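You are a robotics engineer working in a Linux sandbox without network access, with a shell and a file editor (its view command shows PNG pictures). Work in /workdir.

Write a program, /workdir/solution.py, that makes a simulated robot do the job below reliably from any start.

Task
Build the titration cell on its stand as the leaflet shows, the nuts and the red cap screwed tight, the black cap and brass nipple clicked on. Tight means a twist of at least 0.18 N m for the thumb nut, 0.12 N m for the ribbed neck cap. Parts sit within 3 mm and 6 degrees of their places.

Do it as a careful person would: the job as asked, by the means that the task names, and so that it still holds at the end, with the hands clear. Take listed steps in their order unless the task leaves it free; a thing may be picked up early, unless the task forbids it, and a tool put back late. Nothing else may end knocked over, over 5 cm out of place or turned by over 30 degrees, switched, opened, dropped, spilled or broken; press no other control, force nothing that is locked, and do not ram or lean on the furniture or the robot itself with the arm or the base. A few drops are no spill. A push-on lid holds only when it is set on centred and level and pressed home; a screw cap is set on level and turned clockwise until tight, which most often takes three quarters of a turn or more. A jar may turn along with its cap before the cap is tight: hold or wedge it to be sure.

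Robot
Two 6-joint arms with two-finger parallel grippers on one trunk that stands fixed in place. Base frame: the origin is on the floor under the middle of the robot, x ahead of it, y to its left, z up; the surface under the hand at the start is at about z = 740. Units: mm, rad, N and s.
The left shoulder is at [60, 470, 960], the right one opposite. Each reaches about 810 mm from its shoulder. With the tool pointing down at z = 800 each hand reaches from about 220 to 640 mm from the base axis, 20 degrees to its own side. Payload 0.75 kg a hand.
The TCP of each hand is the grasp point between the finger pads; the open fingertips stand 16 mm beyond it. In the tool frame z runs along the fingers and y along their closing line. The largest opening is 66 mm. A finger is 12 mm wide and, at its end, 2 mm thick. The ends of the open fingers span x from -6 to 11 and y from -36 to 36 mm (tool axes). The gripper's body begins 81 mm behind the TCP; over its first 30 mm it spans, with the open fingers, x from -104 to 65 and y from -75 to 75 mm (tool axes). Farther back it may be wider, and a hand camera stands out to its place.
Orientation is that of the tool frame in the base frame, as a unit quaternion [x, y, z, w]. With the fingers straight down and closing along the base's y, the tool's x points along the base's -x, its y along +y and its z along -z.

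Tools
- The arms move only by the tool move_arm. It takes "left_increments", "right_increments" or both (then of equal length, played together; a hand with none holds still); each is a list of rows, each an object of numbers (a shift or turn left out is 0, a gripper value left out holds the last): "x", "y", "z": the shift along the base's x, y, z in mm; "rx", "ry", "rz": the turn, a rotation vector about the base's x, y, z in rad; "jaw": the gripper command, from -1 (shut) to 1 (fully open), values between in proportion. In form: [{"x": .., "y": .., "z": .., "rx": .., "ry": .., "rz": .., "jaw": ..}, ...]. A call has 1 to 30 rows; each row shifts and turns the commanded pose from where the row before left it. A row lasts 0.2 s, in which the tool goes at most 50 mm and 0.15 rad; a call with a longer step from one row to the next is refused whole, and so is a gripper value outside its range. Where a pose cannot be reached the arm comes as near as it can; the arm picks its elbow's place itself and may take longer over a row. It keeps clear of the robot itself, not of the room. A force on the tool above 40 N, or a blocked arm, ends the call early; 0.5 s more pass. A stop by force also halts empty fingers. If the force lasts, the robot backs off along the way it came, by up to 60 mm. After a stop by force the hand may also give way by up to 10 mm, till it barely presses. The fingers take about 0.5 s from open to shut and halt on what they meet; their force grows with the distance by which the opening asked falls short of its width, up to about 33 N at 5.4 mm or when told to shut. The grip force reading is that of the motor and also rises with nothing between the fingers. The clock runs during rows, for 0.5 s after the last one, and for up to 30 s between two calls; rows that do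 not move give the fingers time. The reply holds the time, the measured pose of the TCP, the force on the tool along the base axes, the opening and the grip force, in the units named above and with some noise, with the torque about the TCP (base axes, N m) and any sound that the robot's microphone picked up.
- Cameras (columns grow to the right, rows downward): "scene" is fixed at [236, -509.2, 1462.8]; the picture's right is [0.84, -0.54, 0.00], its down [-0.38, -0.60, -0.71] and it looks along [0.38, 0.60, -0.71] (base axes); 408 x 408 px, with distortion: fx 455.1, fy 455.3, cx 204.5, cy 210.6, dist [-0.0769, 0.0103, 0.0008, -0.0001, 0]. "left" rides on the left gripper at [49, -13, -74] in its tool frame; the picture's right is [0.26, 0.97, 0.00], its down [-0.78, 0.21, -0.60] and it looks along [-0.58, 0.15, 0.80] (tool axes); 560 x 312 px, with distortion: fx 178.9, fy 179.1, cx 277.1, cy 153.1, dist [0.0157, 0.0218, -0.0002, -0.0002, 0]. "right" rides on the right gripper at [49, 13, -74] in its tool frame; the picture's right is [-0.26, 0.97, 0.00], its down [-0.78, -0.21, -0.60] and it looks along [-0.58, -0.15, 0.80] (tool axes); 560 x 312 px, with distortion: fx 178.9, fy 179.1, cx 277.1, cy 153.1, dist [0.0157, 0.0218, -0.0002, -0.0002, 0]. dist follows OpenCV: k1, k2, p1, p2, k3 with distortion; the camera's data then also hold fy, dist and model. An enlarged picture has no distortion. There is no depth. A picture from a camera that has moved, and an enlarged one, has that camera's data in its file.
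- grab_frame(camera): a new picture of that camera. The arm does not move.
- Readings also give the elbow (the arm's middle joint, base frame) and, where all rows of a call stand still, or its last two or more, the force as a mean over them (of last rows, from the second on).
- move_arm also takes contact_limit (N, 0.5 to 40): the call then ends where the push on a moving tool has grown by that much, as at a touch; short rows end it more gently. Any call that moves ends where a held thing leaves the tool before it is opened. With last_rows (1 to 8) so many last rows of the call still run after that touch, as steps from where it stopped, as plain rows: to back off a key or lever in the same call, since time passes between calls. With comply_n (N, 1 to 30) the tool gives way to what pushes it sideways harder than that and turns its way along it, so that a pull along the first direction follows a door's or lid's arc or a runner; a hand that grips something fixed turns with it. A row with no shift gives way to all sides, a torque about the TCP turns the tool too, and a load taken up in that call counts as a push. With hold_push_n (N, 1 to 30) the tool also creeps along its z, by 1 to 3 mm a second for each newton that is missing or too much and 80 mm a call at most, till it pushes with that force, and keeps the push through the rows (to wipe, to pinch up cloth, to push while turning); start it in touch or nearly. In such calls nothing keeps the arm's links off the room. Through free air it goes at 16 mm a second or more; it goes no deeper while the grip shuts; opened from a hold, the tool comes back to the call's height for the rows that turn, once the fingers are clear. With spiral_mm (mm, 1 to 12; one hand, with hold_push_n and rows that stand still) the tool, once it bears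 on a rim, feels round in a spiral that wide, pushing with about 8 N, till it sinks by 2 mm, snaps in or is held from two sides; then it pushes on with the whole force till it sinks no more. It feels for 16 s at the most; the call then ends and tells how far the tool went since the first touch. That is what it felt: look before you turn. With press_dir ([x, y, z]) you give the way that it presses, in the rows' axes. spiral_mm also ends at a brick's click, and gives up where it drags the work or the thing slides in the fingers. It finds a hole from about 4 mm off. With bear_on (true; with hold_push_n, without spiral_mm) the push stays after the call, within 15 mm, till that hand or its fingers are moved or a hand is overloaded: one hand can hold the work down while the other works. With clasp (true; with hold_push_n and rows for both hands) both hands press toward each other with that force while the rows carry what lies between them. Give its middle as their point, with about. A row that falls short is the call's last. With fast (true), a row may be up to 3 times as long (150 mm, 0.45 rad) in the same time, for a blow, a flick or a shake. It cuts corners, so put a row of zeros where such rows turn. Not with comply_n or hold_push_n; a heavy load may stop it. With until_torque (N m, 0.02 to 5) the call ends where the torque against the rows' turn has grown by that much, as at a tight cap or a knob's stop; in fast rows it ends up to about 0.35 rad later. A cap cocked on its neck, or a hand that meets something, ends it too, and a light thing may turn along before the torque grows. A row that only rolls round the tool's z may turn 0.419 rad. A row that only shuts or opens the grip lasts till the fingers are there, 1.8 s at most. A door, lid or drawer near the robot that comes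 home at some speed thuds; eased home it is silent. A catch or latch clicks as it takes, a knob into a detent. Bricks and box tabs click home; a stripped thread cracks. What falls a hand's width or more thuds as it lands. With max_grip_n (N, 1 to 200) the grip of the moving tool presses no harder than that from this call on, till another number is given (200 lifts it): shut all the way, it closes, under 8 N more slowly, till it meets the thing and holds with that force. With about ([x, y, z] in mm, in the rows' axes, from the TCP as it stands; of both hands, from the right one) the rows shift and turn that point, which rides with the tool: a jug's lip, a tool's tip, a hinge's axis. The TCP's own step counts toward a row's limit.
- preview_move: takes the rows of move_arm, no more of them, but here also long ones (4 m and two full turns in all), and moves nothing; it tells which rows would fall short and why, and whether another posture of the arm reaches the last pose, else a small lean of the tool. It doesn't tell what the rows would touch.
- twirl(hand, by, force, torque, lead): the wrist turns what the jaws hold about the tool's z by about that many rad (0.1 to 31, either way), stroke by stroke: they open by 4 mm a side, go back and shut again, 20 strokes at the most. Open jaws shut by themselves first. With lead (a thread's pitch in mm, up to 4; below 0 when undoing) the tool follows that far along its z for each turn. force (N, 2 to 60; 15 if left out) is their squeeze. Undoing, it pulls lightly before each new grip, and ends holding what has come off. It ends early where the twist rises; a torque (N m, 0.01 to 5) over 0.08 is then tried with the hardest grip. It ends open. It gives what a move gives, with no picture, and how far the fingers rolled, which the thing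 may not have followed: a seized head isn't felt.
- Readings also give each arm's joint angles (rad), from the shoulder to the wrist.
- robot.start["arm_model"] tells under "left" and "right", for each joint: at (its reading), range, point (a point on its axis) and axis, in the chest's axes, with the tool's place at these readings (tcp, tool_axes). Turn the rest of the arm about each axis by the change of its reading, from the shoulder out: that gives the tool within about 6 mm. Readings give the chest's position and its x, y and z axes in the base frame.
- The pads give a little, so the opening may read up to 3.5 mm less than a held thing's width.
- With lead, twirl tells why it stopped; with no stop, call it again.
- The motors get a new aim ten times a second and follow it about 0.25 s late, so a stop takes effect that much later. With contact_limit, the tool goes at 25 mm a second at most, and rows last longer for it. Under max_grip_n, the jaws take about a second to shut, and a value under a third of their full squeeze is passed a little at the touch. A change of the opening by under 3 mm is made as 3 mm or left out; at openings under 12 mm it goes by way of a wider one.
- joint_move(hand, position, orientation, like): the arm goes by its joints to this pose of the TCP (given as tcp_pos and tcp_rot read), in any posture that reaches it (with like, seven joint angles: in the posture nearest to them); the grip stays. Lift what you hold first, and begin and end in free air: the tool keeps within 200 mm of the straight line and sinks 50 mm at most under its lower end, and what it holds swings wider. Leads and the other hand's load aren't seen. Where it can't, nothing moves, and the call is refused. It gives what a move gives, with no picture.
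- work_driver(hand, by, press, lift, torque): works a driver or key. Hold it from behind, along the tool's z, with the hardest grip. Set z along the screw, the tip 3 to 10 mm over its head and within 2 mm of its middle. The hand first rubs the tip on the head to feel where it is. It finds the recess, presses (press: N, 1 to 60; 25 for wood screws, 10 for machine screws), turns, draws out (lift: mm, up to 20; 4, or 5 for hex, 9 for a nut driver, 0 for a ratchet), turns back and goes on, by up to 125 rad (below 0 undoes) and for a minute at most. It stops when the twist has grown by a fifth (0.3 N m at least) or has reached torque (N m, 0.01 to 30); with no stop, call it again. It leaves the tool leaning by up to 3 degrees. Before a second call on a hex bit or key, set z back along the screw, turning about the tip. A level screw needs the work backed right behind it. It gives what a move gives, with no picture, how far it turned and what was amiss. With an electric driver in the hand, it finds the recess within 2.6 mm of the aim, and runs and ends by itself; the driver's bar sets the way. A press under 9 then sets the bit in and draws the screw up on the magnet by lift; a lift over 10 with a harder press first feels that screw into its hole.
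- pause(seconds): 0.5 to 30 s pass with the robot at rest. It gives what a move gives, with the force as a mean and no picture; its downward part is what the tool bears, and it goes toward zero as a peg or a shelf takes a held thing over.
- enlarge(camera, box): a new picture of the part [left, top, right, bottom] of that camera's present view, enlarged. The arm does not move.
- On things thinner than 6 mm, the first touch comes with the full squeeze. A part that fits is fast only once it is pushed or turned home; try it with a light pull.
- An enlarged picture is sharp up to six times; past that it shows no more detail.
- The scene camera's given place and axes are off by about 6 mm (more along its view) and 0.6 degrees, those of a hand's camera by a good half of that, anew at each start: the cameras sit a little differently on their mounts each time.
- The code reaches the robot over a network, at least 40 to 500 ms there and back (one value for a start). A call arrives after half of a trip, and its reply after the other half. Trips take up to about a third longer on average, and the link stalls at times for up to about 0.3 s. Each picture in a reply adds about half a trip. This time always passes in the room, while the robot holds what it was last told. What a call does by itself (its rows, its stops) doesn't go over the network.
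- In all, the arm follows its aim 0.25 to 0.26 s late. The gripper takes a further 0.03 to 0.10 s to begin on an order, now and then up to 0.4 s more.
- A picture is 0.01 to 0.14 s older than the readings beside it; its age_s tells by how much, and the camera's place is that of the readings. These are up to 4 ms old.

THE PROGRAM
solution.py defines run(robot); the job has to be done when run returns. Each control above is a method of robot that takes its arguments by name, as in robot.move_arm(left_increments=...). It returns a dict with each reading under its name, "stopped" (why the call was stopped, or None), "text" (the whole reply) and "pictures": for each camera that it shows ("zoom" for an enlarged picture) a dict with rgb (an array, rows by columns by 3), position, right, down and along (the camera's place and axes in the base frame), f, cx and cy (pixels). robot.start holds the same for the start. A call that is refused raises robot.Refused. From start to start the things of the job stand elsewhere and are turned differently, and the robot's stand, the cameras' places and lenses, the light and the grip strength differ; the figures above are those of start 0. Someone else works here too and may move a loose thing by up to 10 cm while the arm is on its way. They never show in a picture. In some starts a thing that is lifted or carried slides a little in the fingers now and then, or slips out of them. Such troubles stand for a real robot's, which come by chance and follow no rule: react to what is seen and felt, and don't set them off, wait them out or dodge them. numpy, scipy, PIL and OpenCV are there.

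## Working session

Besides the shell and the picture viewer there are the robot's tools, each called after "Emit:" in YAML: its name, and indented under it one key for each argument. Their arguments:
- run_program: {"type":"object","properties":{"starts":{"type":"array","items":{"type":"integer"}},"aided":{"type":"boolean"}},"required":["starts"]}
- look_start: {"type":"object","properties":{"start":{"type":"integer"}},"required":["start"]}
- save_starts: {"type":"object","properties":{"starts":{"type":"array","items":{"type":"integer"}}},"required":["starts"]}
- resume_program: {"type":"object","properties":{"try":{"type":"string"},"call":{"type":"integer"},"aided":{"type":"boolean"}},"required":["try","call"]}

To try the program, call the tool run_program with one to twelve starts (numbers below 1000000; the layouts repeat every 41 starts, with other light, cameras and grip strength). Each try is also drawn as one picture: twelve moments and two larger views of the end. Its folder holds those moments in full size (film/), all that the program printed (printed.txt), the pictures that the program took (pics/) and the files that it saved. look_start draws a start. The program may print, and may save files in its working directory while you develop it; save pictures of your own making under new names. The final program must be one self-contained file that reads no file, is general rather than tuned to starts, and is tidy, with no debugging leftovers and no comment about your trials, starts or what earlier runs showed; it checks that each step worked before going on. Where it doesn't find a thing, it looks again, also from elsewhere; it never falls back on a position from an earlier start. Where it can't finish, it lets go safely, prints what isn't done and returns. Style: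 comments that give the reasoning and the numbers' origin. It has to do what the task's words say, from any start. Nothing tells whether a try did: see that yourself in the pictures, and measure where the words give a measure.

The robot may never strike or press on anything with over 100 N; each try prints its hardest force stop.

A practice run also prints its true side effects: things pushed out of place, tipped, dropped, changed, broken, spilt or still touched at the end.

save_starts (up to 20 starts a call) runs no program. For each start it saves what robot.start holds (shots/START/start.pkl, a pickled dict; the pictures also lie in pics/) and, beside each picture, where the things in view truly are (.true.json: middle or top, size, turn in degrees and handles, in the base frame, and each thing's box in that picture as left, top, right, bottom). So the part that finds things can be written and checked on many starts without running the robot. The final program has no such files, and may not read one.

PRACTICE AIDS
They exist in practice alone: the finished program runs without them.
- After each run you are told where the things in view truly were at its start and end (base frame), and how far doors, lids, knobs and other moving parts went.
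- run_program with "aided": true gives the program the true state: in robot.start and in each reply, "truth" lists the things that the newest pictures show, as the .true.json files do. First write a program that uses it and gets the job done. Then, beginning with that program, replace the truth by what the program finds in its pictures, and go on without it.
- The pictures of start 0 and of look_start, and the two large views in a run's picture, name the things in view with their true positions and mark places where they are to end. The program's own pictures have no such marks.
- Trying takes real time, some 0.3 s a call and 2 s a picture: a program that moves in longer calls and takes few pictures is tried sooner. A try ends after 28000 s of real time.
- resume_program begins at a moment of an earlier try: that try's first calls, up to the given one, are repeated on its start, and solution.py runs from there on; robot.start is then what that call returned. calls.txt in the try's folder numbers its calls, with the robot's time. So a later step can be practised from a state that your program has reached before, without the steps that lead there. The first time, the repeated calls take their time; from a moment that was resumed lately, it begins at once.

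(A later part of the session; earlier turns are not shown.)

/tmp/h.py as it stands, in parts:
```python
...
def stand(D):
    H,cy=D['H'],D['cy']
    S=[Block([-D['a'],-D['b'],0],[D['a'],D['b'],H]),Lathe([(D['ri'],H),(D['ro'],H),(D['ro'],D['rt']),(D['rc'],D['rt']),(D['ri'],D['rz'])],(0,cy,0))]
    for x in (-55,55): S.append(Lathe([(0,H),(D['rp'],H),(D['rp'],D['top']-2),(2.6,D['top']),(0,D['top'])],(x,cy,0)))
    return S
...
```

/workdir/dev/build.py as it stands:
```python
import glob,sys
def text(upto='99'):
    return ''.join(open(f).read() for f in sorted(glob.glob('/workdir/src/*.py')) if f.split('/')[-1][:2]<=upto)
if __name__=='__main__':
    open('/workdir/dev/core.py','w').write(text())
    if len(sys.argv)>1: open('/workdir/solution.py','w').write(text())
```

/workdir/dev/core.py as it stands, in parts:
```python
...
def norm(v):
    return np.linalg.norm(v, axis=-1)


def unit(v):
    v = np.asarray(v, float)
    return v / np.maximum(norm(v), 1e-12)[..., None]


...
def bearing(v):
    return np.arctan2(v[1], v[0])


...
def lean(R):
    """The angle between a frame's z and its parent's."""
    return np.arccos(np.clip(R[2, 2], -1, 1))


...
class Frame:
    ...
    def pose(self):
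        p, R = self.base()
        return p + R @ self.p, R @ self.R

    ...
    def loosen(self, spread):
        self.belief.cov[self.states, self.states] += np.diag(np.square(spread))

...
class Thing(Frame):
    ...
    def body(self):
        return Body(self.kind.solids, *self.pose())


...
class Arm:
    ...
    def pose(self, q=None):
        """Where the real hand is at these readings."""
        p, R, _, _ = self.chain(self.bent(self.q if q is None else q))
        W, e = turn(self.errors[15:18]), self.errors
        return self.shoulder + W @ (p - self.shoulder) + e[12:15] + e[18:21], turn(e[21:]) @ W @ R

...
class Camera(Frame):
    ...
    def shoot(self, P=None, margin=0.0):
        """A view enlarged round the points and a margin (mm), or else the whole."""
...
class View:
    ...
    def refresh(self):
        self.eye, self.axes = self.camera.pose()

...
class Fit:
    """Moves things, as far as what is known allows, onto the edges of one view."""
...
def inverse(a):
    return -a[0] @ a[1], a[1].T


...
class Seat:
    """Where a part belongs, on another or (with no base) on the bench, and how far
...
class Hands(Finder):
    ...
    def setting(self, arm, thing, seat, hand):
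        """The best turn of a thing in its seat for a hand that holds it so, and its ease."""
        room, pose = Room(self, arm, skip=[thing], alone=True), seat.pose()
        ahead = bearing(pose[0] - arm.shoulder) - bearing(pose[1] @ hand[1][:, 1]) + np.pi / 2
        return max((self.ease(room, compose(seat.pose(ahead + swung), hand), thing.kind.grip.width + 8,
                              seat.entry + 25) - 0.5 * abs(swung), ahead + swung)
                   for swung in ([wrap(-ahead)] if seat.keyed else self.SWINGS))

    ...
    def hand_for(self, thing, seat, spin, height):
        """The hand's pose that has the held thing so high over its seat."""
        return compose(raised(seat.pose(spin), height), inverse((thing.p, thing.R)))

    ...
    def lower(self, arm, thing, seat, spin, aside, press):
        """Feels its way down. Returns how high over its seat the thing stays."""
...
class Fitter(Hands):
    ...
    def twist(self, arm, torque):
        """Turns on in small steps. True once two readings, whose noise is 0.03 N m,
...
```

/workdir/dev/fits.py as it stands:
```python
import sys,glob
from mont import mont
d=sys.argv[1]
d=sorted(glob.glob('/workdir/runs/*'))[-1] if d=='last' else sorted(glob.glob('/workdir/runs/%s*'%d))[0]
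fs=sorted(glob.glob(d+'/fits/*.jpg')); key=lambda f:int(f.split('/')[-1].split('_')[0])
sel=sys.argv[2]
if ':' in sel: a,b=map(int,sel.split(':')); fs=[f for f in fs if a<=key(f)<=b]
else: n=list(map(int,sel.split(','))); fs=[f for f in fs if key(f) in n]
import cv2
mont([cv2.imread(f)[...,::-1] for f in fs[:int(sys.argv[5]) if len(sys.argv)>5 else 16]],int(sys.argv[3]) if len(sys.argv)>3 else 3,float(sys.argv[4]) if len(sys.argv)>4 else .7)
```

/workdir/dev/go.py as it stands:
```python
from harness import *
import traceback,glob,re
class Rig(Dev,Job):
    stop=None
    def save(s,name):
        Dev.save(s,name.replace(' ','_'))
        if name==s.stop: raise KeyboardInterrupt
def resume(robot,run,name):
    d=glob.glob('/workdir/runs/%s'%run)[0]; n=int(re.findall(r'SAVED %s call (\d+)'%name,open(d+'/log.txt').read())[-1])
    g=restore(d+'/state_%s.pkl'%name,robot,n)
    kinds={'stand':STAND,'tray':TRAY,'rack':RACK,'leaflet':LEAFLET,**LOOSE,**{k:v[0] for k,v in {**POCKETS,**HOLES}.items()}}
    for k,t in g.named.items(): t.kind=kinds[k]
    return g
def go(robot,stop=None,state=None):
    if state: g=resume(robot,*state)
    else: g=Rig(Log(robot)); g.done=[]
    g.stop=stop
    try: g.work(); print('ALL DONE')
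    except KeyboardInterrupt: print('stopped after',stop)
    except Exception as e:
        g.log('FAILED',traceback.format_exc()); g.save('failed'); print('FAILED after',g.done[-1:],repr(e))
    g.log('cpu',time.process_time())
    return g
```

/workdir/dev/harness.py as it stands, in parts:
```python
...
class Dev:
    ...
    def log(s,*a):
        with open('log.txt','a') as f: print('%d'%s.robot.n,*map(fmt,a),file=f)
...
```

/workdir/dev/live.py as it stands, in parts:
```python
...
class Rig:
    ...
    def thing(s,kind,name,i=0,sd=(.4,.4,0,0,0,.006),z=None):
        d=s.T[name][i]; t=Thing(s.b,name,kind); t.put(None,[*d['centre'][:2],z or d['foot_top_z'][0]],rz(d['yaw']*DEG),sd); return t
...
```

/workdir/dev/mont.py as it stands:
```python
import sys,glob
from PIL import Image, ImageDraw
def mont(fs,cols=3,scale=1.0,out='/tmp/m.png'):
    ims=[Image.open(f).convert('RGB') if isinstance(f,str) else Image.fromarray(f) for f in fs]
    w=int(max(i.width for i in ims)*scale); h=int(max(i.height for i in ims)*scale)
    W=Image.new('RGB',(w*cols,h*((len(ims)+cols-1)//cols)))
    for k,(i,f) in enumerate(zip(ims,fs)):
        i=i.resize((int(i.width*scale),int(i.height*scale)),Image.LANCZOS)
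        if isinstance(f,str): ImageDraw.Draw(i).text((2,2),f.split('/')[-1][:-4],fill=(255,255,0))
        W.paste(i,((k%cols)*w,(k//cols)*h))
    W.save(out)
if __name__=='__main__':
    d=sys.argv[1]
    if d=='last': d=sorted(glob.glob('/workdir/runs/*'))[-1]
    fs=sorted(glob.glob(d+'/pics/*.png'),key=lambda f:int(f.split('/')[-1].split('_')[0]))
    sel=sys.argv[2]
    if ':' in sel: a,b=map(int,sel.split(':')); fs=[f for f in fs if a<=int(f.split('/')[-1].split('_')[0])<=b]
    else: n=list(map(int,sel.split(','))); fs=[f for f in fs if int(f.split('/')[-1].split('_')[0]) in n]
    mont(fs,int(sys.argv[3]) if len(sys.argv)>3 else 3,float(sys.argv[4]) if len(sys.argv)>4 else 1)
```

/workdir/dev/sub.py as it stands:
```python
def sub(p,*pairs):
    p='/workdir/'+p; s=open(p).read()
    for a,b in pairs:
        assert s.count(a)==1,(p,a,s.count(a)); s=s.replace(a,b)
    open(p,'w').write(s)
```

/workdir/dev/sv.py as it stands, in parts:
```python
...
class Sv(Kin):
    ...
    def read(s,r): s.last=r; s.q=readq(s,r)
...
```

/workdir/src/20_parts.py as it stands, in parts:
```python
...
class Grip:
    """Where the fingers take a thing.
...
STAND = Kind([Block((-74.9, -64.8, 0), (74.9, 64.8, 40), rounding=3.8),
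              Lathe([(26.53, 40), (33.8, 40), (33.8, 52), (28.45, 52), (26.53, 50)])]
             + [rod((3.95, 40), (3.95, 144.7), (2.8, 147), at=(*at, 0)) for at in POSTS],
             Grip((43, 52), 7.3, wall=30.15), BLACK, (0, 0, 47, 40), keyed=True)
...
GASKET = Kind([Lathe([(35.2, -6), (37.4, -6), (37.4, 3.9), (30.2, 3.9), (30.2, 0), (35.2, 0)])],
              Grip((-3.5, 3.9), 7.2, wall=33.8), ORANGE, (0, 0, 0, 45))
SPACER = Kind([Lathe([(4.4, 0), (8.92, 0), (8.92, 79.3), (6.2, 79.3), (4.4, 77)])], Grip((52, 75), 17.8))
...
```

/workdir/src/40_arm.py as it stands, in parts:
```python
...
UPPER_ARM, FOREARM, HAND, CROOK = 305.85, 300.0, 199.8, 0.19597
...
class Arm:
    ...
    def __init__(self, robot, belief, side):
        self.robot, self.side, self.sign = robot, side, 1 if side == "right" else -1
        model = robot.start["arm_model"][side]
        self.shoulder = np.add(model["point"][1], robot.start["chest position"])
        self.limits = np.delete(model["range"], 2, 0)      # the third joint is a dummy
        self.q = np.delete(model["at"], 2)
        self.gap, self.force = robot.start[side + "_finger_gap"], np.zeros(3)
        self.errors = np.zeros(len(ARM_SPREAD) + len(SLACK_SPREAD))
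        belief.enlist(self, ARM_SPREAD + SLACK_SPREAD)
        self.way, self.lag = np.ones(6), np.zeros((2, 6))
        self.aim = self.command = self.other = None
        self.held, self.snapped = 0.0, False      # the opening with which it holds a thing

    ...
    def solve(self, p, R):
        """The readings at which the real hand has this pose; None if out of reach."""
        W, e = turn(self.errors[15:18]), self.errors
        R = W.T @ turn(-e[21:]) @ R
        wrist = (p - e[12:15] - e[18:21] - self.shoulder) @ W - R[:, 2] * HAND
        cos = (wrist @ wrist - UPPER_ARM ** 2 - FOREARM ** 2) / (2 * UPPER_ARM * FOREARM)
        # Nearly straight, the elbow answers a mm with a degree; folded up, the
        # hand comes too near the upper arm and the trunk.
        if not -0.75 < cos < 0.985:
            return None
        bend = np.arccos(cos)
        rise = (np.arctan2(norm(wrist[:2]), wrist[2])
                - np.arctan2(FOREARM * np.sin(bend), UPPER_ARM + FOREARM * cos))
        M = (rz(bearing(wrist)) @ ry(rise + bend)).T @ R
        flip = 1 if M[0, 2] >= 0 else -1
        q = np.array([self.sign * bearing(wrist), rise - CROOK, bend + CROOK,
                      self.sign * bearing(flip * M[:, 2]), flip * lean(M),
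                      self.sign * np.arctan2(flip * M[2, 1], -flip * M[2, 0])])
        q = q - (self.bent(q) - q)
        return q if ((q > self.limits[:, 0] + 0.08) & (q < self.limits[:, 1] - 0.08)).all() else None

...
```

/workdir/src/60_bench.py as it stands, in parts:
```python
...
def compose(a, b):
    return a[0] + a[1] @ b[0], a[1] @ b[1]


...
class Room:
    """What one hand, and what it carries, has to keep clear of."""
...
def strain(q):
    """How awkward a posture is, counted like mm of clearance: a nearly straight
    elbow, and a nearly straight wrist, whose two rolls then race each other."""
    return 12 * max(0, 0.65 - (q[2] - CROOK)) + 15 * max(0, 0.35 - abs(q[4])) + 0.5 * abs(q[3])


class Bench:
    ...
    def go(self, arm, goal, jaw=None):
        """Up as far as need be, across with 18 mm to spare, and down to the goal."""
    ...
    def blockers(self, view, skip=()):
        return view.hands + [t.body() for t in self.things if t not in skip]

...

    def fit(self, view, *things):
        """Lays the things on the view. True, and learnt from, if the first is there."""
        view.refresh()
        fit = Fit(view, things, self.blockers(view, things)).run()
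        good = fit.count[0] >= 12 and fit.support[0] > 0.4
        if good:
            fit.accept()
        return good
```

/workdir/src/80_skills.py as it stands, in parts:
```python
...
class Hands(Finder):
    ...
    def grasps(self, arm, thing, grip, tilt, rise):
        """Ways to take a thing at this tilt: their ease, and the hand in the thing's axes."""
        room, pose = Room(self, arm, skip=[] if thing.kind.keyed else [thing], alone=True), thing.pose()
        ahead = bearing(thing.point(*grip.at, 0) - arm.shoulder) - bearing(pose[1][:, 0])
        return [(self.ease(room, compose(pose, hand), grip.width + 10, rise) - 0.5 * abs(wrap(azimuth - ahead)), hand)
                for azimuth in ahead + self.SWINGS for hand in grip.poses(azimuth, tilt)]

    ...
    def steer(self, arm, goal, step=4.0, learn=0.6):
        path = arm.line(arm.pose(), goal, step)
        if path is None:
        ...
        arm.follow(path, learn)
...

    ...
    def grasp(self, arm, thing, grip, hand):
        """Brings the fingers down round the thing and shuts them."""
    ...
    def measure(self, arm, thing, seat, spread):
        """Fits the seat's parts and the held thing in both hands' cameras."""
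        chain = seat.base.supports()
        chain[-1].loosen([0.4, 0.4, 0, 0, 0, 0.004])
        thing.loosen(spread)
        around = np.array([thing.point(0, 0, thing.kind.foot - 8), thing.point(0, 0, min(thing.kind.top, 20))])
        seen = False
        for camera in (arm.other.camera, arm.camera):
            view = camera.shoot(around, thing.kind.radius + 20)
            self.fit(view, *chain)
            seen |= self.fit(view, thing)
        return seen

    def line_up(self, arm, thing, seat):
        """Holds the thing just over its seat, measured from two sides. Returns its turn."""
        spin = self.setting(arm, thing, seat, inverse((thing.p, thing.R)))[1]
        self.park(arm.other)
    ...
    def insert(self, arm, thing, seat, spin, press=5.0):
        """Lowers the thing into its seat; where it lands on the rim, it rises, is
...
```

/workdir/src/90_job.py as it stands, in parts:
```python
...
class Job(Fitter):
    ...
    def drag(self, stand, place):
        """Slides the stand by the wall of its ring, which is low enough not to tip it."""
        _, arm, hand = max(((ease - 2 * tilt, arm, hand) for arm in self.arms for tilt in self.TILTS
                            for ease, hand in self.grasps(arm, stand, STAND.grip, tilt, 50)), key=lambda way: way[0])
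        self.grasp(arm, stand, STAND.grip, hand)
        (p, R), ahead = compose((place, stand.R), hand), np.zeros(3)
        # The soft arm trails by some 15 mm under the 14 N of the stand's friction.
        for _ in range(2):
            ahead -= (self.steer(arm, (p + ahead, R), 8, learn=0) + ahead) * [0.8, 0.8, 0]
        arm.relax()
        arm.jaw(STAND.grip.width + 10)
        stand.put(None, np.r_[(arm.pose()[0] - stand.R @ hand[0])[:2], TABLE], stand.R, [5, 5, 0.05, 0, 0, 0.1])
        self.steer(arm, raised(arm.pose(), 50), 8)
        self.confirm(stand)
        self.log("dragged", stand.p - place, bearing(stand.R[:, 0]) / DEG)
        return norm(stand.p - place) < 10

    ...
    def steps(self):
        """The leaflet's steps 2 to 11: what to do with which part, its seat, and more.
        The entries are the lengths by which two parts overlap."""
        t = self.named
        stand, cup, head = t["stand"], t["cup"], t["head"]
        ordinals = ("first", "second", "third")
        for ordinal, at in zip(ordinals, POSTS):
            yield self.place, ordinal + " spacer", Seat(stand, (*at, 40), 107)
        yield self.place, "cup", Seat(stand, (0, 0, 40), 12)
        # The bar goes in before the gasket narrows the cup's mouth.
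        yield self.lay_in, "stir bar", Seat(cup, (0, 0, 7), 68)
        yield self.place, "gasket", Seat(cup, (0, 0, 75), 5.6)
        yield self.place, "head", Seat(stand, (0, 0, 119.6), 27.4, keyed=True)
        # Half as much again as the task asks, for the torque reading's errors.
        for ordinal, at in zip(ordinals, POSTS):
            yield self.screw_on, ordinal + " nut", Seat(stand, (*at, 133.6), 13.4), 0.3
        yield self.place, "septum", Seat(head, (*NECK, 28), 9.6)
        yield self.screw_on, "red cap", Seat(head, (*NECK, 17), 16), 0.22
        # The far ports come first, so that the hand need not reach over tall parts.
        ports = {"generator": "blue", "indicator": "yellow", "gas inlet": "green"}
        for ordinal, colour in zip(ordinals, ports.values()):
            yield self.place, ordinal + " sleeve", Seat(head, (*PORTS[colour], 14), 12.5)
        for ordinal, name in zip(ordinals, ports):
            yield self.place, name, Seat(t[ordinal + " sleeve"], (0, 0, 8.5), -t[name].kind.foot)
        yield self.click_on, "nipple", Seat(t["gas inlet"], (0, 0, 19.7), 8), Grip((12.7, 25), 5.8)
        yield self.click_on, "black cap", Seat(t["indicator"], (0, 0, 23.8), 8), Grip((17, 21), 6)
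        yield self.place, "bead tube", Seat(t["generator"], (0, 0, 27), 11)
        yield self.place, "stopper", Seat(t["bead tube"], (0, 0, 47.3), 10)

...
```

```bash
cd /workdir; grep -v -E "TEXT .*(^$)" runs/037_start7/log.txt | awk '/workplace/{p=1} p' | cut -c1-170 | head -40; grep -h -E "workplace|dragged" runs/037_start*/log.txt
```

```text
75 workplace 2.32 [477.9  50.1 740. ] [380.   0. 740.] []
78.80 left stand 0.72 [425] d [-0.2 -0.2  0.2] [ 0.  -0.   0.2] 0.13s
80.81 left stand 0.72 [350] d [ 0.2 -0.1  0.1] [ 0.  -0.1  0.1] 0.12s
81    sink 12.0 [-0.3 -0.5 -0. ] [-2.6  5.2 -0.3]
82    sink 7.0 [0.7 0.7 0.5] [ 0.5 -0.9  1.8]
83    sink 3.0 [-0.2 -0.1  0.4] [ 1.7 -1.9  1.6]
85 grasped stand 7.90 7.30 [-0.8  0.1 -1.9] [ 0.9 -0.5  6.2]
93.82 left stand 0.72 [432] d [ 0.5  0.6 -0.2] [-0.1  0.  -3.9] 0.25s
93 dragged [16.2 10.  -0. ] -89.44
93 AGAIN stand
95.83 left stand 0.72 [364] d [-0.2 -0.5  0.3] [-0.   0.1  0.1] 0.12s
97.84 left stand 0.72 [317] d [-0.   0.1  0.2] [-0.  0.  0.] 0.11s
98    sink 12.0 [ 0.3 -0.4  0.4] [ 1.9 -0.7  2.7]
99    sink 7.0 [-0.1 -0.1 -0.3] [ 0.5 -0.8  0.6]
100    sink 3.0 [-0.9  0.1 -1.4] [ 0.7 -0.4  1.3]
104 grasped stand 7.30 7.30 [-0.7  0.6  0.2] [-3.5  6.3  0.7]
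111.85 left stand 0.72 [430] d [ 1.8 -0.5 -0.2] [-0.1  0.1 -0.2] 0.15s
111 dragged [16.2  9.9 -0. ] -89.50
111 AGAIN stand
113.86 left stand 0.72 [353] d [-0.4 -0.5  0.1] [-0.   0.1  0.2] 0.11s
115.87 left stand 0.72 [320] d [ 0.2  0.  -0. ] [-0.  0.  0.] 0.11s
116    sink 12.0 [-0.2  0.6  0.1] [ 1.4 -0.6  1.8]
117    sink 7.0 [-0.6  0.9 -1.3] [-0.3  0.8  1. ]
118    sink 3.0 [ 0.6  0.1 -0.4] [-1.1  0.7  1.1]
120 grasped stand 6.90 7.30 [-0.4 -0.3 -0.5] [-1.4  2.6  4.7]
127.88 left stand 0.73 [433] d [ 0.   0.4 -0.3] [-0.   0.   0.2] 0.17s
127 dragged [ 8.9  6.  -0. ] -89.13
127 AGAIN stand
129.89 left stand 0.72 [371] d [-0.2 -0.4  0.1] [-0.   0.   0.2] 0.12s
131.90 left stand 0.73 [336] d [0.1 0.  0.1] [-0. -0. -0.] 0.12s
132    sink 12.0 [-0.2  0.2 -0.1] [-3.4  5.4  1. ]
133    sink 7.0 [ 0.4 -1.2  1. ] [ 0.3 -1.1  1.8]
134    sink 3.0 [-0.1 -0.2  0.4] [ 0.5 -1.8  1.4]
136 grasped stand 7.90 7.30 [-1.   0.4 -2.6] [-2.   2.8  3.2]
143.91 left stand 0.72 [431] d [ 1.7 -0.3 -0. ] [-0.1  0.  -0.2] 0.25s
143 dragged [ 9.1  5.9 -0. ] -89.10
143 AGAIN stand
145.92 left stand 0.73 [366] d [-0.4 -0.2 -0. ] [-0.   0.   0.1] 0.12s
147.93 left stand 0.73 [334] d [-0.4  0.2  0.1] [ 0. -0.  0.] 0.11s
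148    sink 12.0 [-1.  -0.3 -0.5] [ 0.7 -0.8  1.1]
77 workplace 1.01 [447.9 100.6 740. ] [400. 100. 740.] []
93 dragged [ 9.   6.8 -0. ] -95.44
110 dragged [ 6.3  5.  -0. ] -95.26
74 workplace 3.72 [530.9  93.5 740. ] [370.  10. 740.] []
92 dragged [25.8 17.2  0. ] -100.38
109 dragged [17.6  9.5  0. ] -100.05
125 dragged [10.9  7.9  0. ] -96.58
142 dragged [10.8  7.9 -0. ] -96.53
158 dragged [10.9  7.5 -0. ] -96.53
77 workplace 6.25 [517.2  74.1 740. ] [410. 100. 740.] ['gasket']
118 dragged [6.5 6.5 0. ] -93.75
77 workplace 6.69 [527.4  80.2 740. ] [400. 100. 740.] ['gasket']
117 dragged [ 6.7  5.  -0. ] -79.27
75 workplace 1.36 [467.  101.8 740. ] [400. 100. 740.] []
91 dragged [ 4.8  7.2 -0. ] -83.94
75 workplace 2.32 [477.9  50.1 740. ] [380.   0. 740.] []
93 dragged [16.2 10.  -0. ] -89.44
111 dragged [16.2  9.9 -0. ] -89.50
127 dragged [ 8.9  6.  -0. ] -89.13
143 dragged [ 9.1  5.9 -0. ] -89.10
159 dragged [ 8.7  6.  -0. ] -89.12
```

View /workdir/runs/038_start4/film.png

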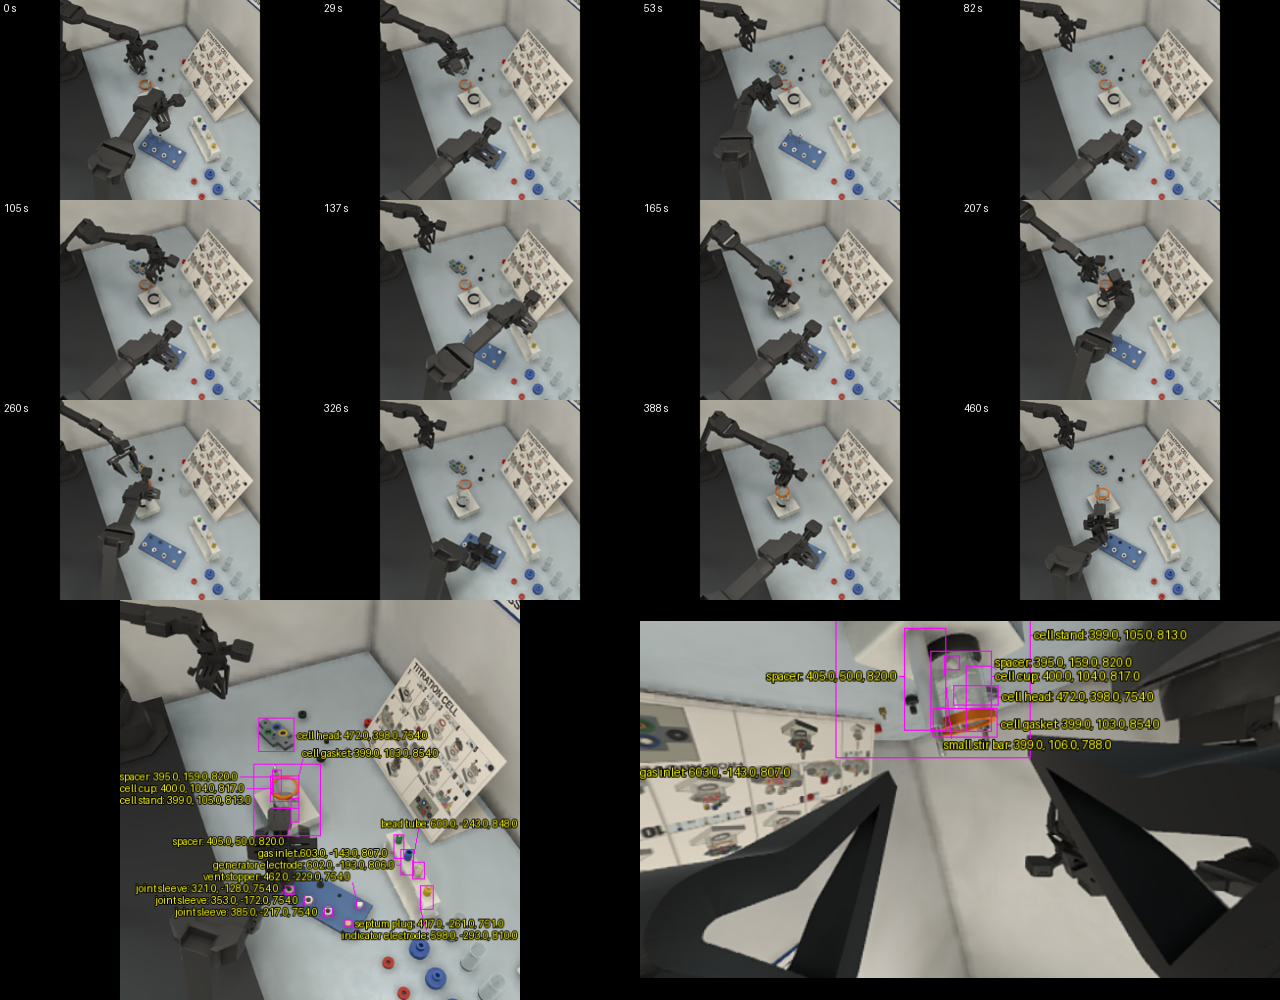

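```bash
cd /workdir; cat > /tmp/e.py <<'E'
import sys; sys.path.insert(0,'/workdir/dev')
from sub import sub
sub('src/40_arm.py',
("""        flip = 1 if M[0, 2] >= 0 else -1
        q = np.array([self.sign * bearing(wrist), rise - CROOK, bend + CROOK,
                      self.sign * bearing(flip * M[:, 2]), flip * lean(M),
                      self.sign * np.arctan2(flip * M[2, 1], -flip * M[2, 0])])
""","""        q = np.array([self.sign * bearing(wrist), rise - CROOK, bend + CROOK,
                      self.sign * bearing(M[:, 2]), lean(M), self.sign * np.arctan2(M[2, 1], -M[2, 0])])
"""),
("""        self.q = np.delete(model["at"], 2)
""","""        # Near a straight wrist its two rolls race each other, and the hand strays
        # from its readings by degrees. The wrist is therefore kept bent one way.
        self.limits[4, 0] = 0.27
        self.q = np.delete(model["at"], 2)
"""))
sub('src/60_bench.py',
('''    """How awkward a posture is, counted like mm of clearance: a nearly straight
    elbow, and a nearly straight wrist, whose two rolls then race each other."""
    return 12 * max(0, 0.65 - (q[2] - CROOK)) + 15 * max(0, 0.35 - abs(q[4])) + 0.5 * abs(q[3])
''','''    """How awkward a posture is, counted like mm of clearance: a nearly straight
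    elbow or wrist, and a forearm rolled over."""
    return 12 * max(0, 0.65 - (q[2] - CROOK)) + 10 * max(0, 0.55 - q[4]) + 0.5 * abs(q[3])
'''),
('''    def fit(self, view, *things):
        """Lays the things on the view. True, and learnt from, if the first is there."""
        view.refresh()
        fit = Fit(view, things, self.blockers(view, things)).run()
        good = fit.count[0] >= 12 and fit.support[0] > 0.4
''','''    def fit(self, view, *things, judged=1):
        """Lays the things on the view. True, and learnt from, if the first so many are there."""
        view.refresh()
        fit = Fit(view, things, self.blockers(view, things)).run()
        count = fit.count[:judged]
        good = count.sum() >= 12 and fit.support[:judged] @ count > 0.4 * count.sum()
'''))
sub('src/20_parts.py',("Grip((-3.5, 3.9), 7.2, wall=33.8)","Grip((-0.5, 3.9), 7.2, wall=33.8)"))
sub('src/80_skills.py',
('''        seen = False
        for camera in (arm.other.camera, arm.camera):
            view = camera.shoot(around, thing.kind.radius + 20)
            self.fit(view, *chain)
            seen |= self.fit(view, thing)
        return seen
''','''        seen = False
        for camera in (arm.other.camera, arm.camera):
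            view = camera.shoot(around, thing.kind.radius + 20)
            placed = self.fit(view, *chain, judged=len(chain))
            # Without the seat, an error of the other arm would be laid on the thing.
            if placed or camera is arm.camera:
                self.fit(view, thing)
            seen |= placed
        return seen
'''))
sub('src/90_job.py',
('''        _, arm, hand = max(((ease - 2 * tilt, arm, hand) for arm in self.arms for tilt in self.TILTS
                            for ease, hand in self.grasps(arm, stand, STAND.grip, tilt, 50)), key=lambda way: way[0])
        self.grasp(arm, stand, STAND.grip, hand)
        (p, R), ahead = compose((place, stand.R), hand), np.zeros(3)
        # The soft arm trails by some 15 mm under the 14 N of the stand's friction.
        for _ in range(2):
            ahead -= (self.steer(arm, (p + ahead, R), 8, learn=0) + ahead) * [0.8, 0.8, 0]
''','''        # The soft arm trails by up to 35 mm under the 14 N of the stand's friction.
        beyond = place + 35 * unit(place - stand.p), stand.R
        _, arm, hand = max(((min(ease, self.ease(room, compose(beyond, hand), 10, 50)) - 2 * tilt, room.arm, hand)
                            for room in [Room(self, arm, self.things, alone=True) for arm in self.arms]
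                            for tilt in self.TILTS for ease, hand in self.grasps(room.arm, stand, STAND.grip, tilt, 50)),
                           key=lambda way: way[0])
        self.grasp(arm, stand, STAND.grip, hand)
        (p, R), ahead = compose((place, stand.R), hand), np.zeros(3)
        for _ in range(6):
            short = -(self.steer(arm, (p + ahead, R), 8, learn=0) + ahead) * [1, 1, 0]
            self.log("   drag", short, ahead, arm.force)
            ahead += 0.9 * short
            if norm(short) < 3 or norm(ahead) > 35:
                break
'''))
E
python3 /tmp/e.py; python3 dev/build.py
cat >> dev/go.py <<'E'
E
python3 - <<'E'
import re
p='/workdir/dev/go.py'; s=open(p).read()
s=s.replace("    return g\ndef go","    for a in g.arms: a.limits[4,0]=0.27\n    return g\ndef go"); open(p,'w').write(s)
E
cat > solution.py <<'E'
import sys; sys.path.insert(0,'/workdir/dev')
from go import *
def run(robot):
    go(robot,state=('037_start1','stir_bar'))
E
```

```text
(no output)
```

Emit:
resume_program:
  try: "runs/037_start1"
  call: 256

```text
start 1: the program ran to its end; ended at 607 s after 110 calls; force stops 0; side effects: tc gasket is still touched; picture: runs/039_start1/film.png
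truly, at the start (base frame, mm): cell stand middle [447.0, 98.0, 813.0], turned -92.0 degrees; cell cup middle [583.0, 144.0, 777.0], turned -68.0 degrees; cell gasket middle [412.0, 250.0, 745.0], turned -103.0 degrees; cell head middle [463.0, 417.0, 754.0], turned -85.0 degrees; spacer middle [475.0, -70.0, 784.0], turned -107.0 degrees; spacer middle [460.0, -123.0, 784.0], turned -107.0 degrees; small stir bar middle [444.0, -176.0, 756.0], turned -107.0 degrees; joint sleeve middle [422.0, -55.0, 754.0], turned -107.0 degrees; joint sleeve middle [407.0, -108.0, 754.0], turned -107.0 degrees; joint sleeve middle [391.0, -160.0, 754.0], turned -107.0 degrees; septum plug middle [376.0, -213.0, 751.0], turned -107.0 degrees; generator electrode middle [644.0, -132.0, 806.0], turned -105.0 degrees; indicator electrode middle [618.0, -228.0, 810.0], turned -105.0 degrees; gas inlet middle [657.0, -84.0, 807.0], turned -105.0 degrees; bead tube middle [631.0, -180.0, 848.0], turned -105.0 degrees; vent stopper middle [428.0, -229.0, 754.0], turned -107.0 degrees
truly, at the end (base frame, mm): cell stand middle [405.0, 103.0, 813.0], turned -95.0 degrees; cell cup middle [406.0, 103.0, 817.0], turned -47.0 degrees; cell gasket middle [405.0, 101.0, 871.0], turned -118.0 degrees; cell head middle [463.0, 417.0, 754.0], turned -85.0 degrees; spacer middle [411.0, 157.0, 820.0], turned -119.0 degrees; spacer middle [401.0, 49.0, 820.0], turned -90.0 degrees; small stir bar middle [415.0, 102.0, 788.0], turned 18.0 degrees; joint sleeve middle [422.0, -54.0, 754.0], turned -106.0 degrees; joint sleeve middle [407.0, -107.0, 754.0], turned -106.0 degrees; joint sleeve middle [391.0, -160.0, 754.0], turned -106.0 degrees; septum plug middle [376.0, -212.0, 751.0], turned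 -106.0 degrees; generator electrode middle [644.0, -132.0, 806.0], turned -105.0 degrees; indicator electrode middle [618.0, -228.0, 810.0], turned -105.0 degrees; gas inlet middle [657.0, -84.0, 807.0], turned -105.0 degrees; bead tube middle [631.0, -180.0, 848.0], turned -105.0 degrees; vent stopper middle [428.0, -228.0, 754.0], turned -106.0 degrees
FAILED after ['stir bar'] Trouble('the gasket does not go into its place')
```

```bash
cd /workdir; grep -v -E "TEXT|sink" runs/039_start1/log.txt | cut -c1-110 | awk '/lower/{l=$0;next} l{print l;l=""} /plan|grasp|right gasket|right cup/{print}' | head -60; python3 dev/fits.py 039 270:274 2 1.0 4
```

```text
256 plan gasket 9.82 left 0.00
267 grasped gasket 6.80 7.20 [-0.7 -0.6 -1.7] [-3.3  1.6  1. ]
273.3 right cup 0.60 0.67 [206 128] d [-0.3 -0.2 -0.3] [ 0.  -0.  -0.2] 0.18s
273.4 right gasket 0.76 [257] d [0.4 1.2 1. ] [-0.5  0.7  0. ] 0.09s
280    lower 2.0 3.6 [ 0.1 -0.1  1.6] [0.2 1.1 8. ]
282.7 right cup 0.60 0.66 [205 145] d [-0.1 -0.2 -0. ] [ 0. -0. -0.] 0.19s
282.8 right gasket 0.76 [252] d [-0.1  0.5  0.3] [-0.1  0.2 -0. ] 0.09s
289    lower 2.1 3.9 [1.7 1.4 1.9] [ 1.7 -0.5 10.2]
291.11 right cup 0.62 0.65 [205 144] d [-0.1  0.  -0. ] [ 0. -0. -0.] 0.18s
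291.12 right gasket 0.77 [252] d [0.1 0.4 1.3] [-0.2  0.2 -0. ] 0.09s
297    lower 4.0 4.9 [1.4 1.  1.1] [ 2.2  0.3 10.9]
299.15 right cup 0.61 0.66 [200 151] d [ 0.2 -0.   0.1] [ 0.  0. -0.] 0.19s
299.16 right gasket 0.76 [253] d [-0.4  0.5 -0.8] [-0.2  0.6  0. ] 0.09s
306    lower 2.0 4.3 [-0.7  0.   2.3] [ 2.1 -1.6  6.6]
308.19 right cup 0.62 0.67 [205 143] d [0.1 0.1 0.1] [-0.  0. -0.] 0.18s
308.20 right gasket 0.76 [254] d [0.2 0.4 0.1] [-0.2  0.1 -0. ] 0.08s
317    lower -2.4 3.7 [3.2 0.5 6.4] [ 4.6 -1.3 15.4]
319.23 right cup 0.62 0.68 [208 143] d [-0.2 -0.1 -0. ] [-0. -0. -0.] 0.18s
319.24 right gasket 0.77 [256] d [-0.2  0.5 -0.2] [-0.1  0.1 -0. ] 0.08s
327    lower 0.8 4.0 [ 1.2 -0.4  3.3] [ 0.6 -1.2 12.9]
329.27 right cup 0.61 0.67 [209 143] d [-0.  -0.6  0.1] [-0.   0.  -0.1] 0.18s
329.28 right gasket 0.76 [252] d [-0.2  0.4  1. ] [-0.1  1.   0. ] 0.08s
335    lower 3.4 5.0 [0.1 0.1 1.5] [-0.3  0.4  5.5]
337.31 right cup 0.59 0.68 [211 144] d [ 0.2 -0.5  0.1] [ 0.  0. -0.] 0.18s
337.32 right gasket 0.76 [255] d [ 0.2  0.2 -0.4] [-0.2  0.  -0. ] 0.09s
345    lower 1.0 4.2 [ 0.7 -0.1  3.3] [0.6 0.3 9.8]
347.35 right cup 0.62 0.68 [210 150] d [0.1 0.3 0.1] [-0.  0. -0.] 0.18s
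347.36 right gasket 0.75 [251] d [0.1 0.4 0. ] [0.2 0.1 0. ] 0.09s
355    lower 0.1 4.7 [ 0.4 -0.9  4.6] [-2.8  2.7  6.2]
357.39 right cup 0.60 0.68 [209 147] d [ 0.1 -0.4  0.1] [ 0.  0. -0.] 0.18s
357.40 right gasket 0.76 [254] d [ 0.1  0.2 -0.1] [0.  0.4 0. ] 0.08s
363    lower 5.1 5.3 [ 0.2 -0.   0.1] [0.5 0.5 2.3]
365.43 right cup 0.60 0.65 [205 154] d [-0.3  0.4 -0. ] [ 0. -0.  0.] 0.18s
365.44 right gasket 0.75 [251] d [-0.5  0.5 -0.1] [ 0.1 -0.   0. ] 0.08s
```

View /tmp/m.png

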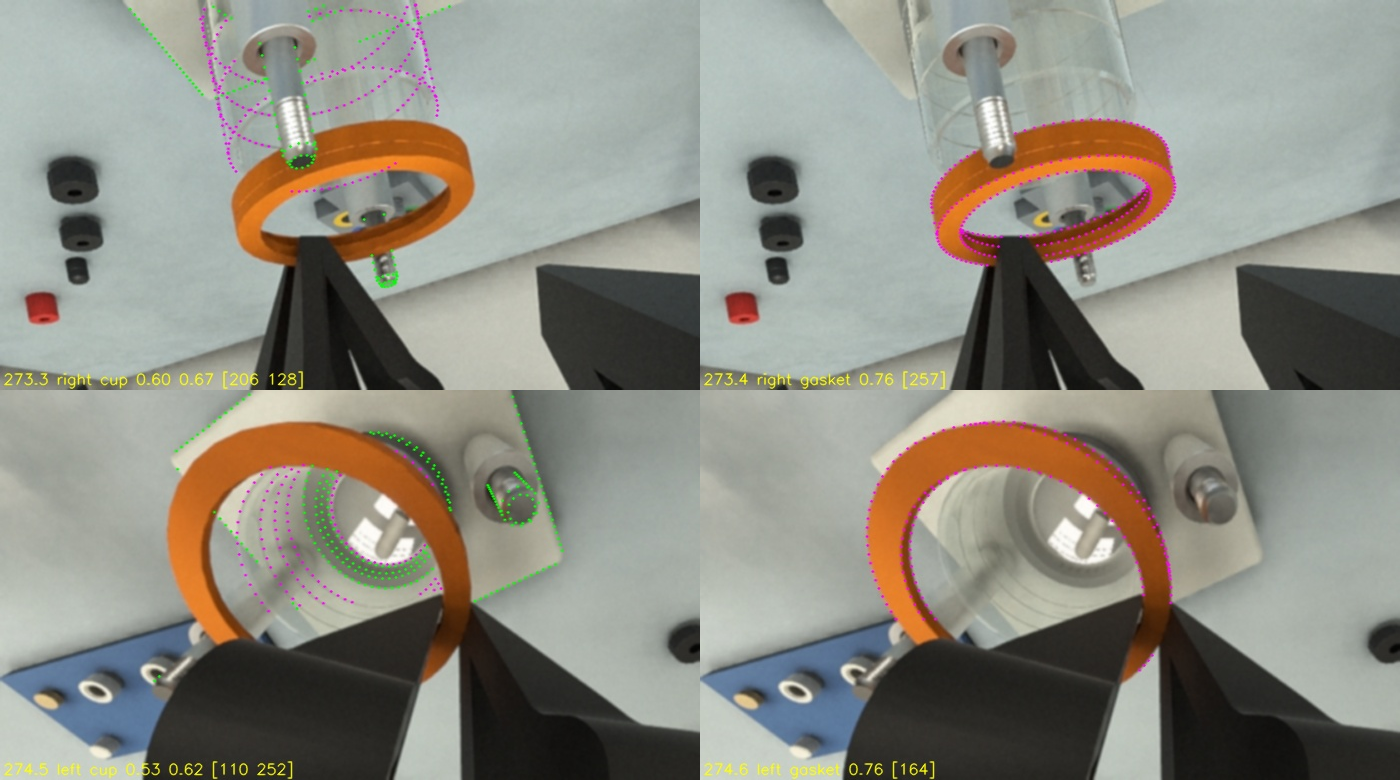

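```bash
cd /workdir; cat > solution.py <<'E'
import sys; sys.path.insert(0,'/workdir/dev')
from go import *
def run(robot):
    g=resume(robot,'039_start1','gasket_over')
    arm=g.left; th=g.named['gasket']; cup=g.named['cup']; seat=Seat(cup,(0,0,75),5.6)
    spin=g.setting(arm,th,seat,inverse((th.p,th.R)))[1]
    R=arm.pose()[1]; print(R[:,0],R[:,1], th.p)
    for aside in ((0,0),(0,-1.5),(0,1.5),(-1.5,0),(1.5,0)):
        a=R[:,0]*aside[0]+R[:,1]*aside[1]
        above=g.lower(arm,th,seat,spin,a,5.0)
        v=arm.other.camera.shoot(th.body().corners,2)
        cov=g.belief.cov.copy(); th.loosen([1,1,1,.04,.04,0]); f=Fit(v,[th],g.blockers(v,[th])).run(); g.belief.cov=cov
        print(aside,'%.1f'%above,(th.pose()[0]-seat.pose()[0])@R,f.twist[:3]@R,f.twist[3:]@R/DEG,arm.force)
        g.steer(arm,g.hand_for(th,seat,spin,seat.entry+13),learn=0.3)
E
grep SAVED runs/039_start1/log.txt
```

```text
274 SAVED gasket_over call 274
366 SAVED failed call 366
```

Emit:
resume_program:
  try: "runs/039_start1"
  call: 274

```text
start 1: the program ran to its end; ended at 554 s after 41 calls; force stops 0; side effects: tc gasket is still touched; picture: runs/040_start1/film.png
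truly, at the start (base frame, mm): cell stand middle [447.0, 98.0, 813.0], turned -92.0 degrees; cell cup middle [583.0, 144.0, 777.0], turned -68.0 degrees; cell gasket middle [412.0, 250.0, 745.0], turned -103.0 degrees; cell head middle [463.0, 417.0, 754.0], turned -85.0 degrees; spacer middle [475.0, -70.0, 784.0], turned -107.0 degrees; spacer middle [460.0, -123.0, 784.0], turned -107.0 degrees; small stir bar middle [444.0, -176.0, 756.0], turned -107.0 degrees; joint sleeve middle [422.0, -55.0, 754.0], turned -107.0 degrees; joint sleeve middle [407.0, -108.0, 754.0], turned -107.0 degrees; joint sleeve middle [391.0, -160.0, 754.0], turned -107.0 degrees; septum plug middle [376.0, -213.0, 751.0], turned -107.0 degrees; generator electrode middle [644.0, -132.0, 806.0], turned -105.0 degrees; indicator electrode middle [618.0, -228.0, 810.0], turned -105.0 degrees; gas inlet middle [657.0, -84.0, 807.0], turned -105.0 degrees; bead tube middle [631.0, -180.0, 848.0], turned -105.0 degrees; vent stopper middle [428.0, -229.0, 754.0], turned -107.0 degrees
truly, at the end (base frame, mm): cell stand middle [405.0, 103.0, 813.0], turned -95.0 degrees; cell cup middle [406.0, 103.0, 817.0], turned -45.0 degrees; cell gasket middle [406.0, 103.0, 874.0], turned -118.0 degrees; cell head middle [463.0, 417.0, 754.0], turned -85.0 degrees; spacer middle [411.0, 157.0, 820.0], turned -119.0 degrees; spacer middle [401.0, 49.0, 820.0], turned -90.0 degrees; small stir bar middle [415.0, 103.0, 788.0], turned 20.0 degrees; joint sleeve middle [422.0, -54.0, 754.0], turned -106.0 degrees; joint sleeve middle [407.0, -107.0, 754.0], turned -106.0 degrees; joint sleeve middle [391.0, -160.0, 754.0], turned -106.0 degrees; septum plug middle [376.0, -212.0, 751.0], turned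 -106.0 degrees; generator electrode middle [644.0, -132.0, 806.0], turned -105.0 degrees; indicator electrode middle [618.0, -228.0, 810.0], turned -105.0 degrees; gas inlet middle [657.0, -84.0, 807.0], turned -105.0 degrees; bead tube middle [631.0, -180.0, 848.0], turned -105.0 degrees; vent stopper middle [428.0, -228.0, 754.0], turned -106.0 degrees
[-0.7  0.7  0. ] [0.7 0.7 0. ] [  3.4 -33.1  13. ]
(0, 0) 3.9 [ 0.4 -0.1 -3.9] [ 0.7  0.6 -0.2] [ 0.2 -0.   0. ] [-3.5  2.7  4.9]
(0, -1.5) 3.7 [ 0.2 -0.4 -3.7] [ 0.5  0.5 -0.3] [ 0.5 -0.1  0. ] [ 1.9 -1.2 10. ]
(0, 1.5) 3.9 [-1.5  1.9 -3.9] [ 1.   0.9 -0.6] [1.  0.2 0. ] [-2.6  3.3  8.3]
(-1.5, 0) 3.8 [-2.4  0.1 -3.8] [ 1.2  0.6 -0.9] [1.8 0.9 0. ] [ 1.  -1.3  7. ]
(1.5, 0) 4.0 [ 1.2  0.1 -4. ] [ 0.9  0.9 -0.9] [1.7 0.9 0. ] [ 2.5 -2.5  4.4]
```

```bash
cd /workdir; python3 dev/fits.py 040 270:400 2 1.0 4
```

```text
(no output)
```

View /tmp/m.png

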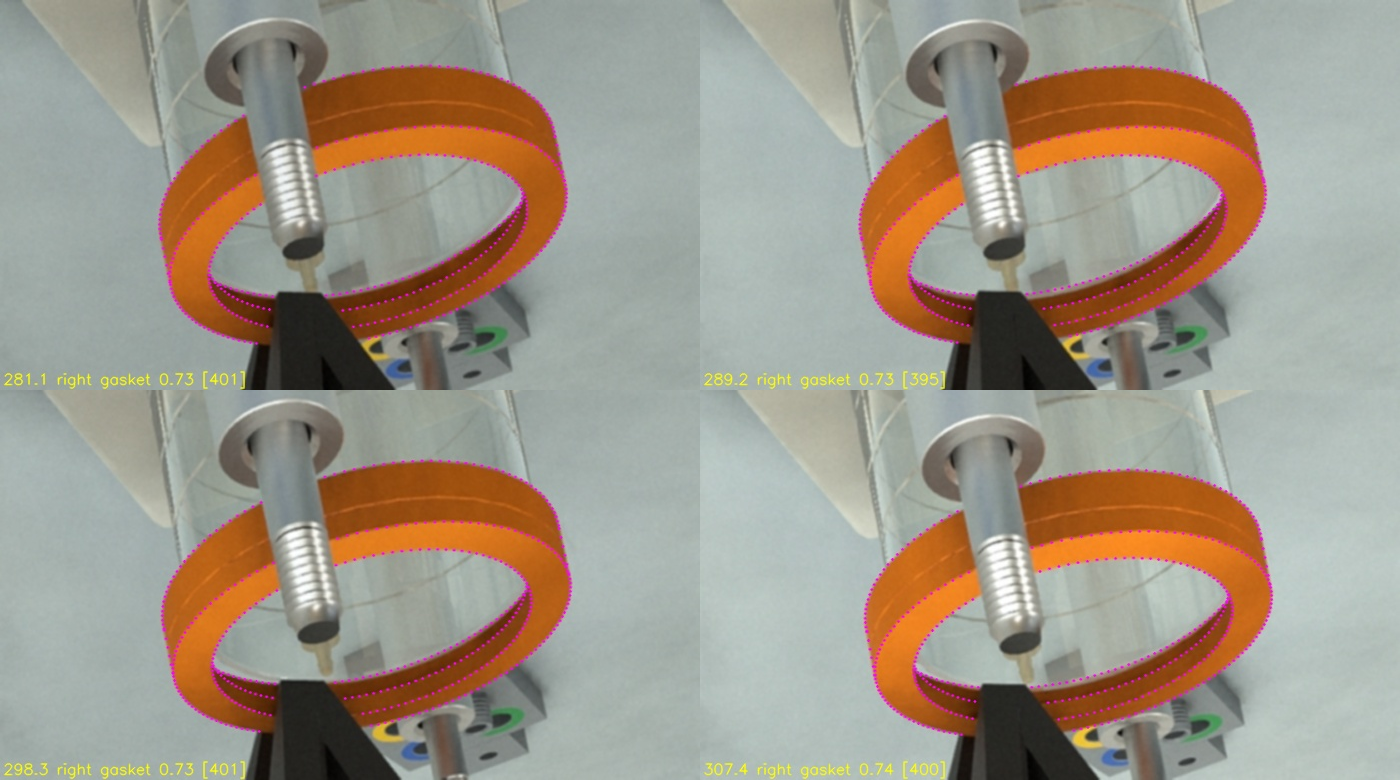

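```bash
cd /workdir; cat > /tmp/e.py <<'E'
import sys; sys.path.insert(0,'/workdir/dev')
from sub import sub
sub('src/20_parts.py',("Grip((-0.5, 3.9), 7.2, wall=33.8)","Grip((0.8, 3.9), 7.2, wall=33.8)"))
sub('src/90_job.py',("Seat(cup, (0, 0, 75), 5.6)","Seat(cup, (0, 0, 75), 6.2)"))
E
python3 /tmp/e.py; python3 dev/build.py
cat > solution.py <<'E'
import sys; sys.path.insert(0,'/workdir/dev')
from go import *
def run(robot):
    go(robot,state=('037_start1','stir_bar'))
E
cat > dev/sm.sh <<'E'
#!/bin/bash
# short summary of a run's log
grep -E "SEATED|AGAIN|LOST|FAILED|Trouble|Error|SAVED [a-z_]* call|plan|dragged|stopped|snap" $1/log.txt | grep -v _over | cut -c1-120
E
chmod +x dev/sm.sh
```

```text
(no output)
```

Emit:
resume_program:
  try: "runs/037_start1"
  call: 256

```text
start 1: the program ran to its end; ended at 1761 s after 746 calls; force stops 0; side effects: none; picture: runs/041_start1/film.png
truly, at the start (base frame, mm): cell stand middle [447.0, 98.0, 813.0], turned -92.0 degrees; cell cup middle [583.0, 144.0, 777.0], turned -68.0 degrees; cell gasket middle [412.0, 250.0, 745.0], turned -103.0 degrees; cell head middle [463.0, 417.0, 754.0], turned -85.0 degrees; spacer middle [475.0, -70.0, 784.0], turned -107.0 degrees; spacer middle [460.0, -123.0, 784.0], turned -107.0 degrees; small stir bar middle [444.0, -176.0, 756.0], turned -107.0 degrees; joint sleeve middle [422.0, -55.0, 754.0], turned -107.0 degrees; joint sleeve middle [407.0, -108.0, 754.0], turned -107.0 degrees; joint sleeve middle [391.0, -160.0, 754.0], turned -107.0 degrees; septum plug middle [376.0, -213.0, 751.0], turned -107.0 degrees; generator electrode middle [644.0, -132.0, 806.0], turned -105.0 degrees; indicator electrode middle [618.0, -228.0, 810.0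], turned -105.0 degrees; gas inlet middle [657.0, -84.0, 807.0], turned -105.0 degrees; bead tube middle [631.0, -180.0, 848.0], turned -105.0 degrees; vent stopper middle [428.0, -229.0, 754.0], turned -107.0 degrees
truly, at the end (base frame, mm): cell stand middle [403.0, 104.0, 813.0], turned -95.0 degrees; cell cup middle [404.0, 104.0, 817.0], turned -41.0 degrees; cell gasket middle [404.0, 104.0, 854.0], turned -118.0 degrees; cell head middle [403.0, 104.0, 873.0], turned -95.0 degrees; spacer middle [409.0, 158.0, 820.0], turned -119.0 degrees; spacer middle [398.0, 49.0, 820.0], turned -90.0 degrees; small stir bar middle [413.0, 103.0, 788.0], turned 24.0 degrees; generator electrode middle [420.0, 120.0, 859.0], turned -62.0 degrees; indicator electrode middle [418.0, 87.0, 862.0], turned -70.0 degrees; gas inlet middle [389.0, 121.0, 859.0], turned -74.0 degrees; bead tube middle [420.0, 120.0, 928.0], turned -87.0 degrees; vent stopper middle [420.0, 120.0, 959.0], turned -123.0 degrees; thumb nut middle [398.0, 49.0, 881.0], turned -149.0 degrees; thumb nut middle [408.0, 158.0, 881.0], turned -161.0 degrees; ribbed neck cap middle [385.0, 89.0, 887.0], turned 175.0 degrees; contact cap middle [418.0, 87.0, 915.0], turned -108.0 degrees
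ALL DONE
```

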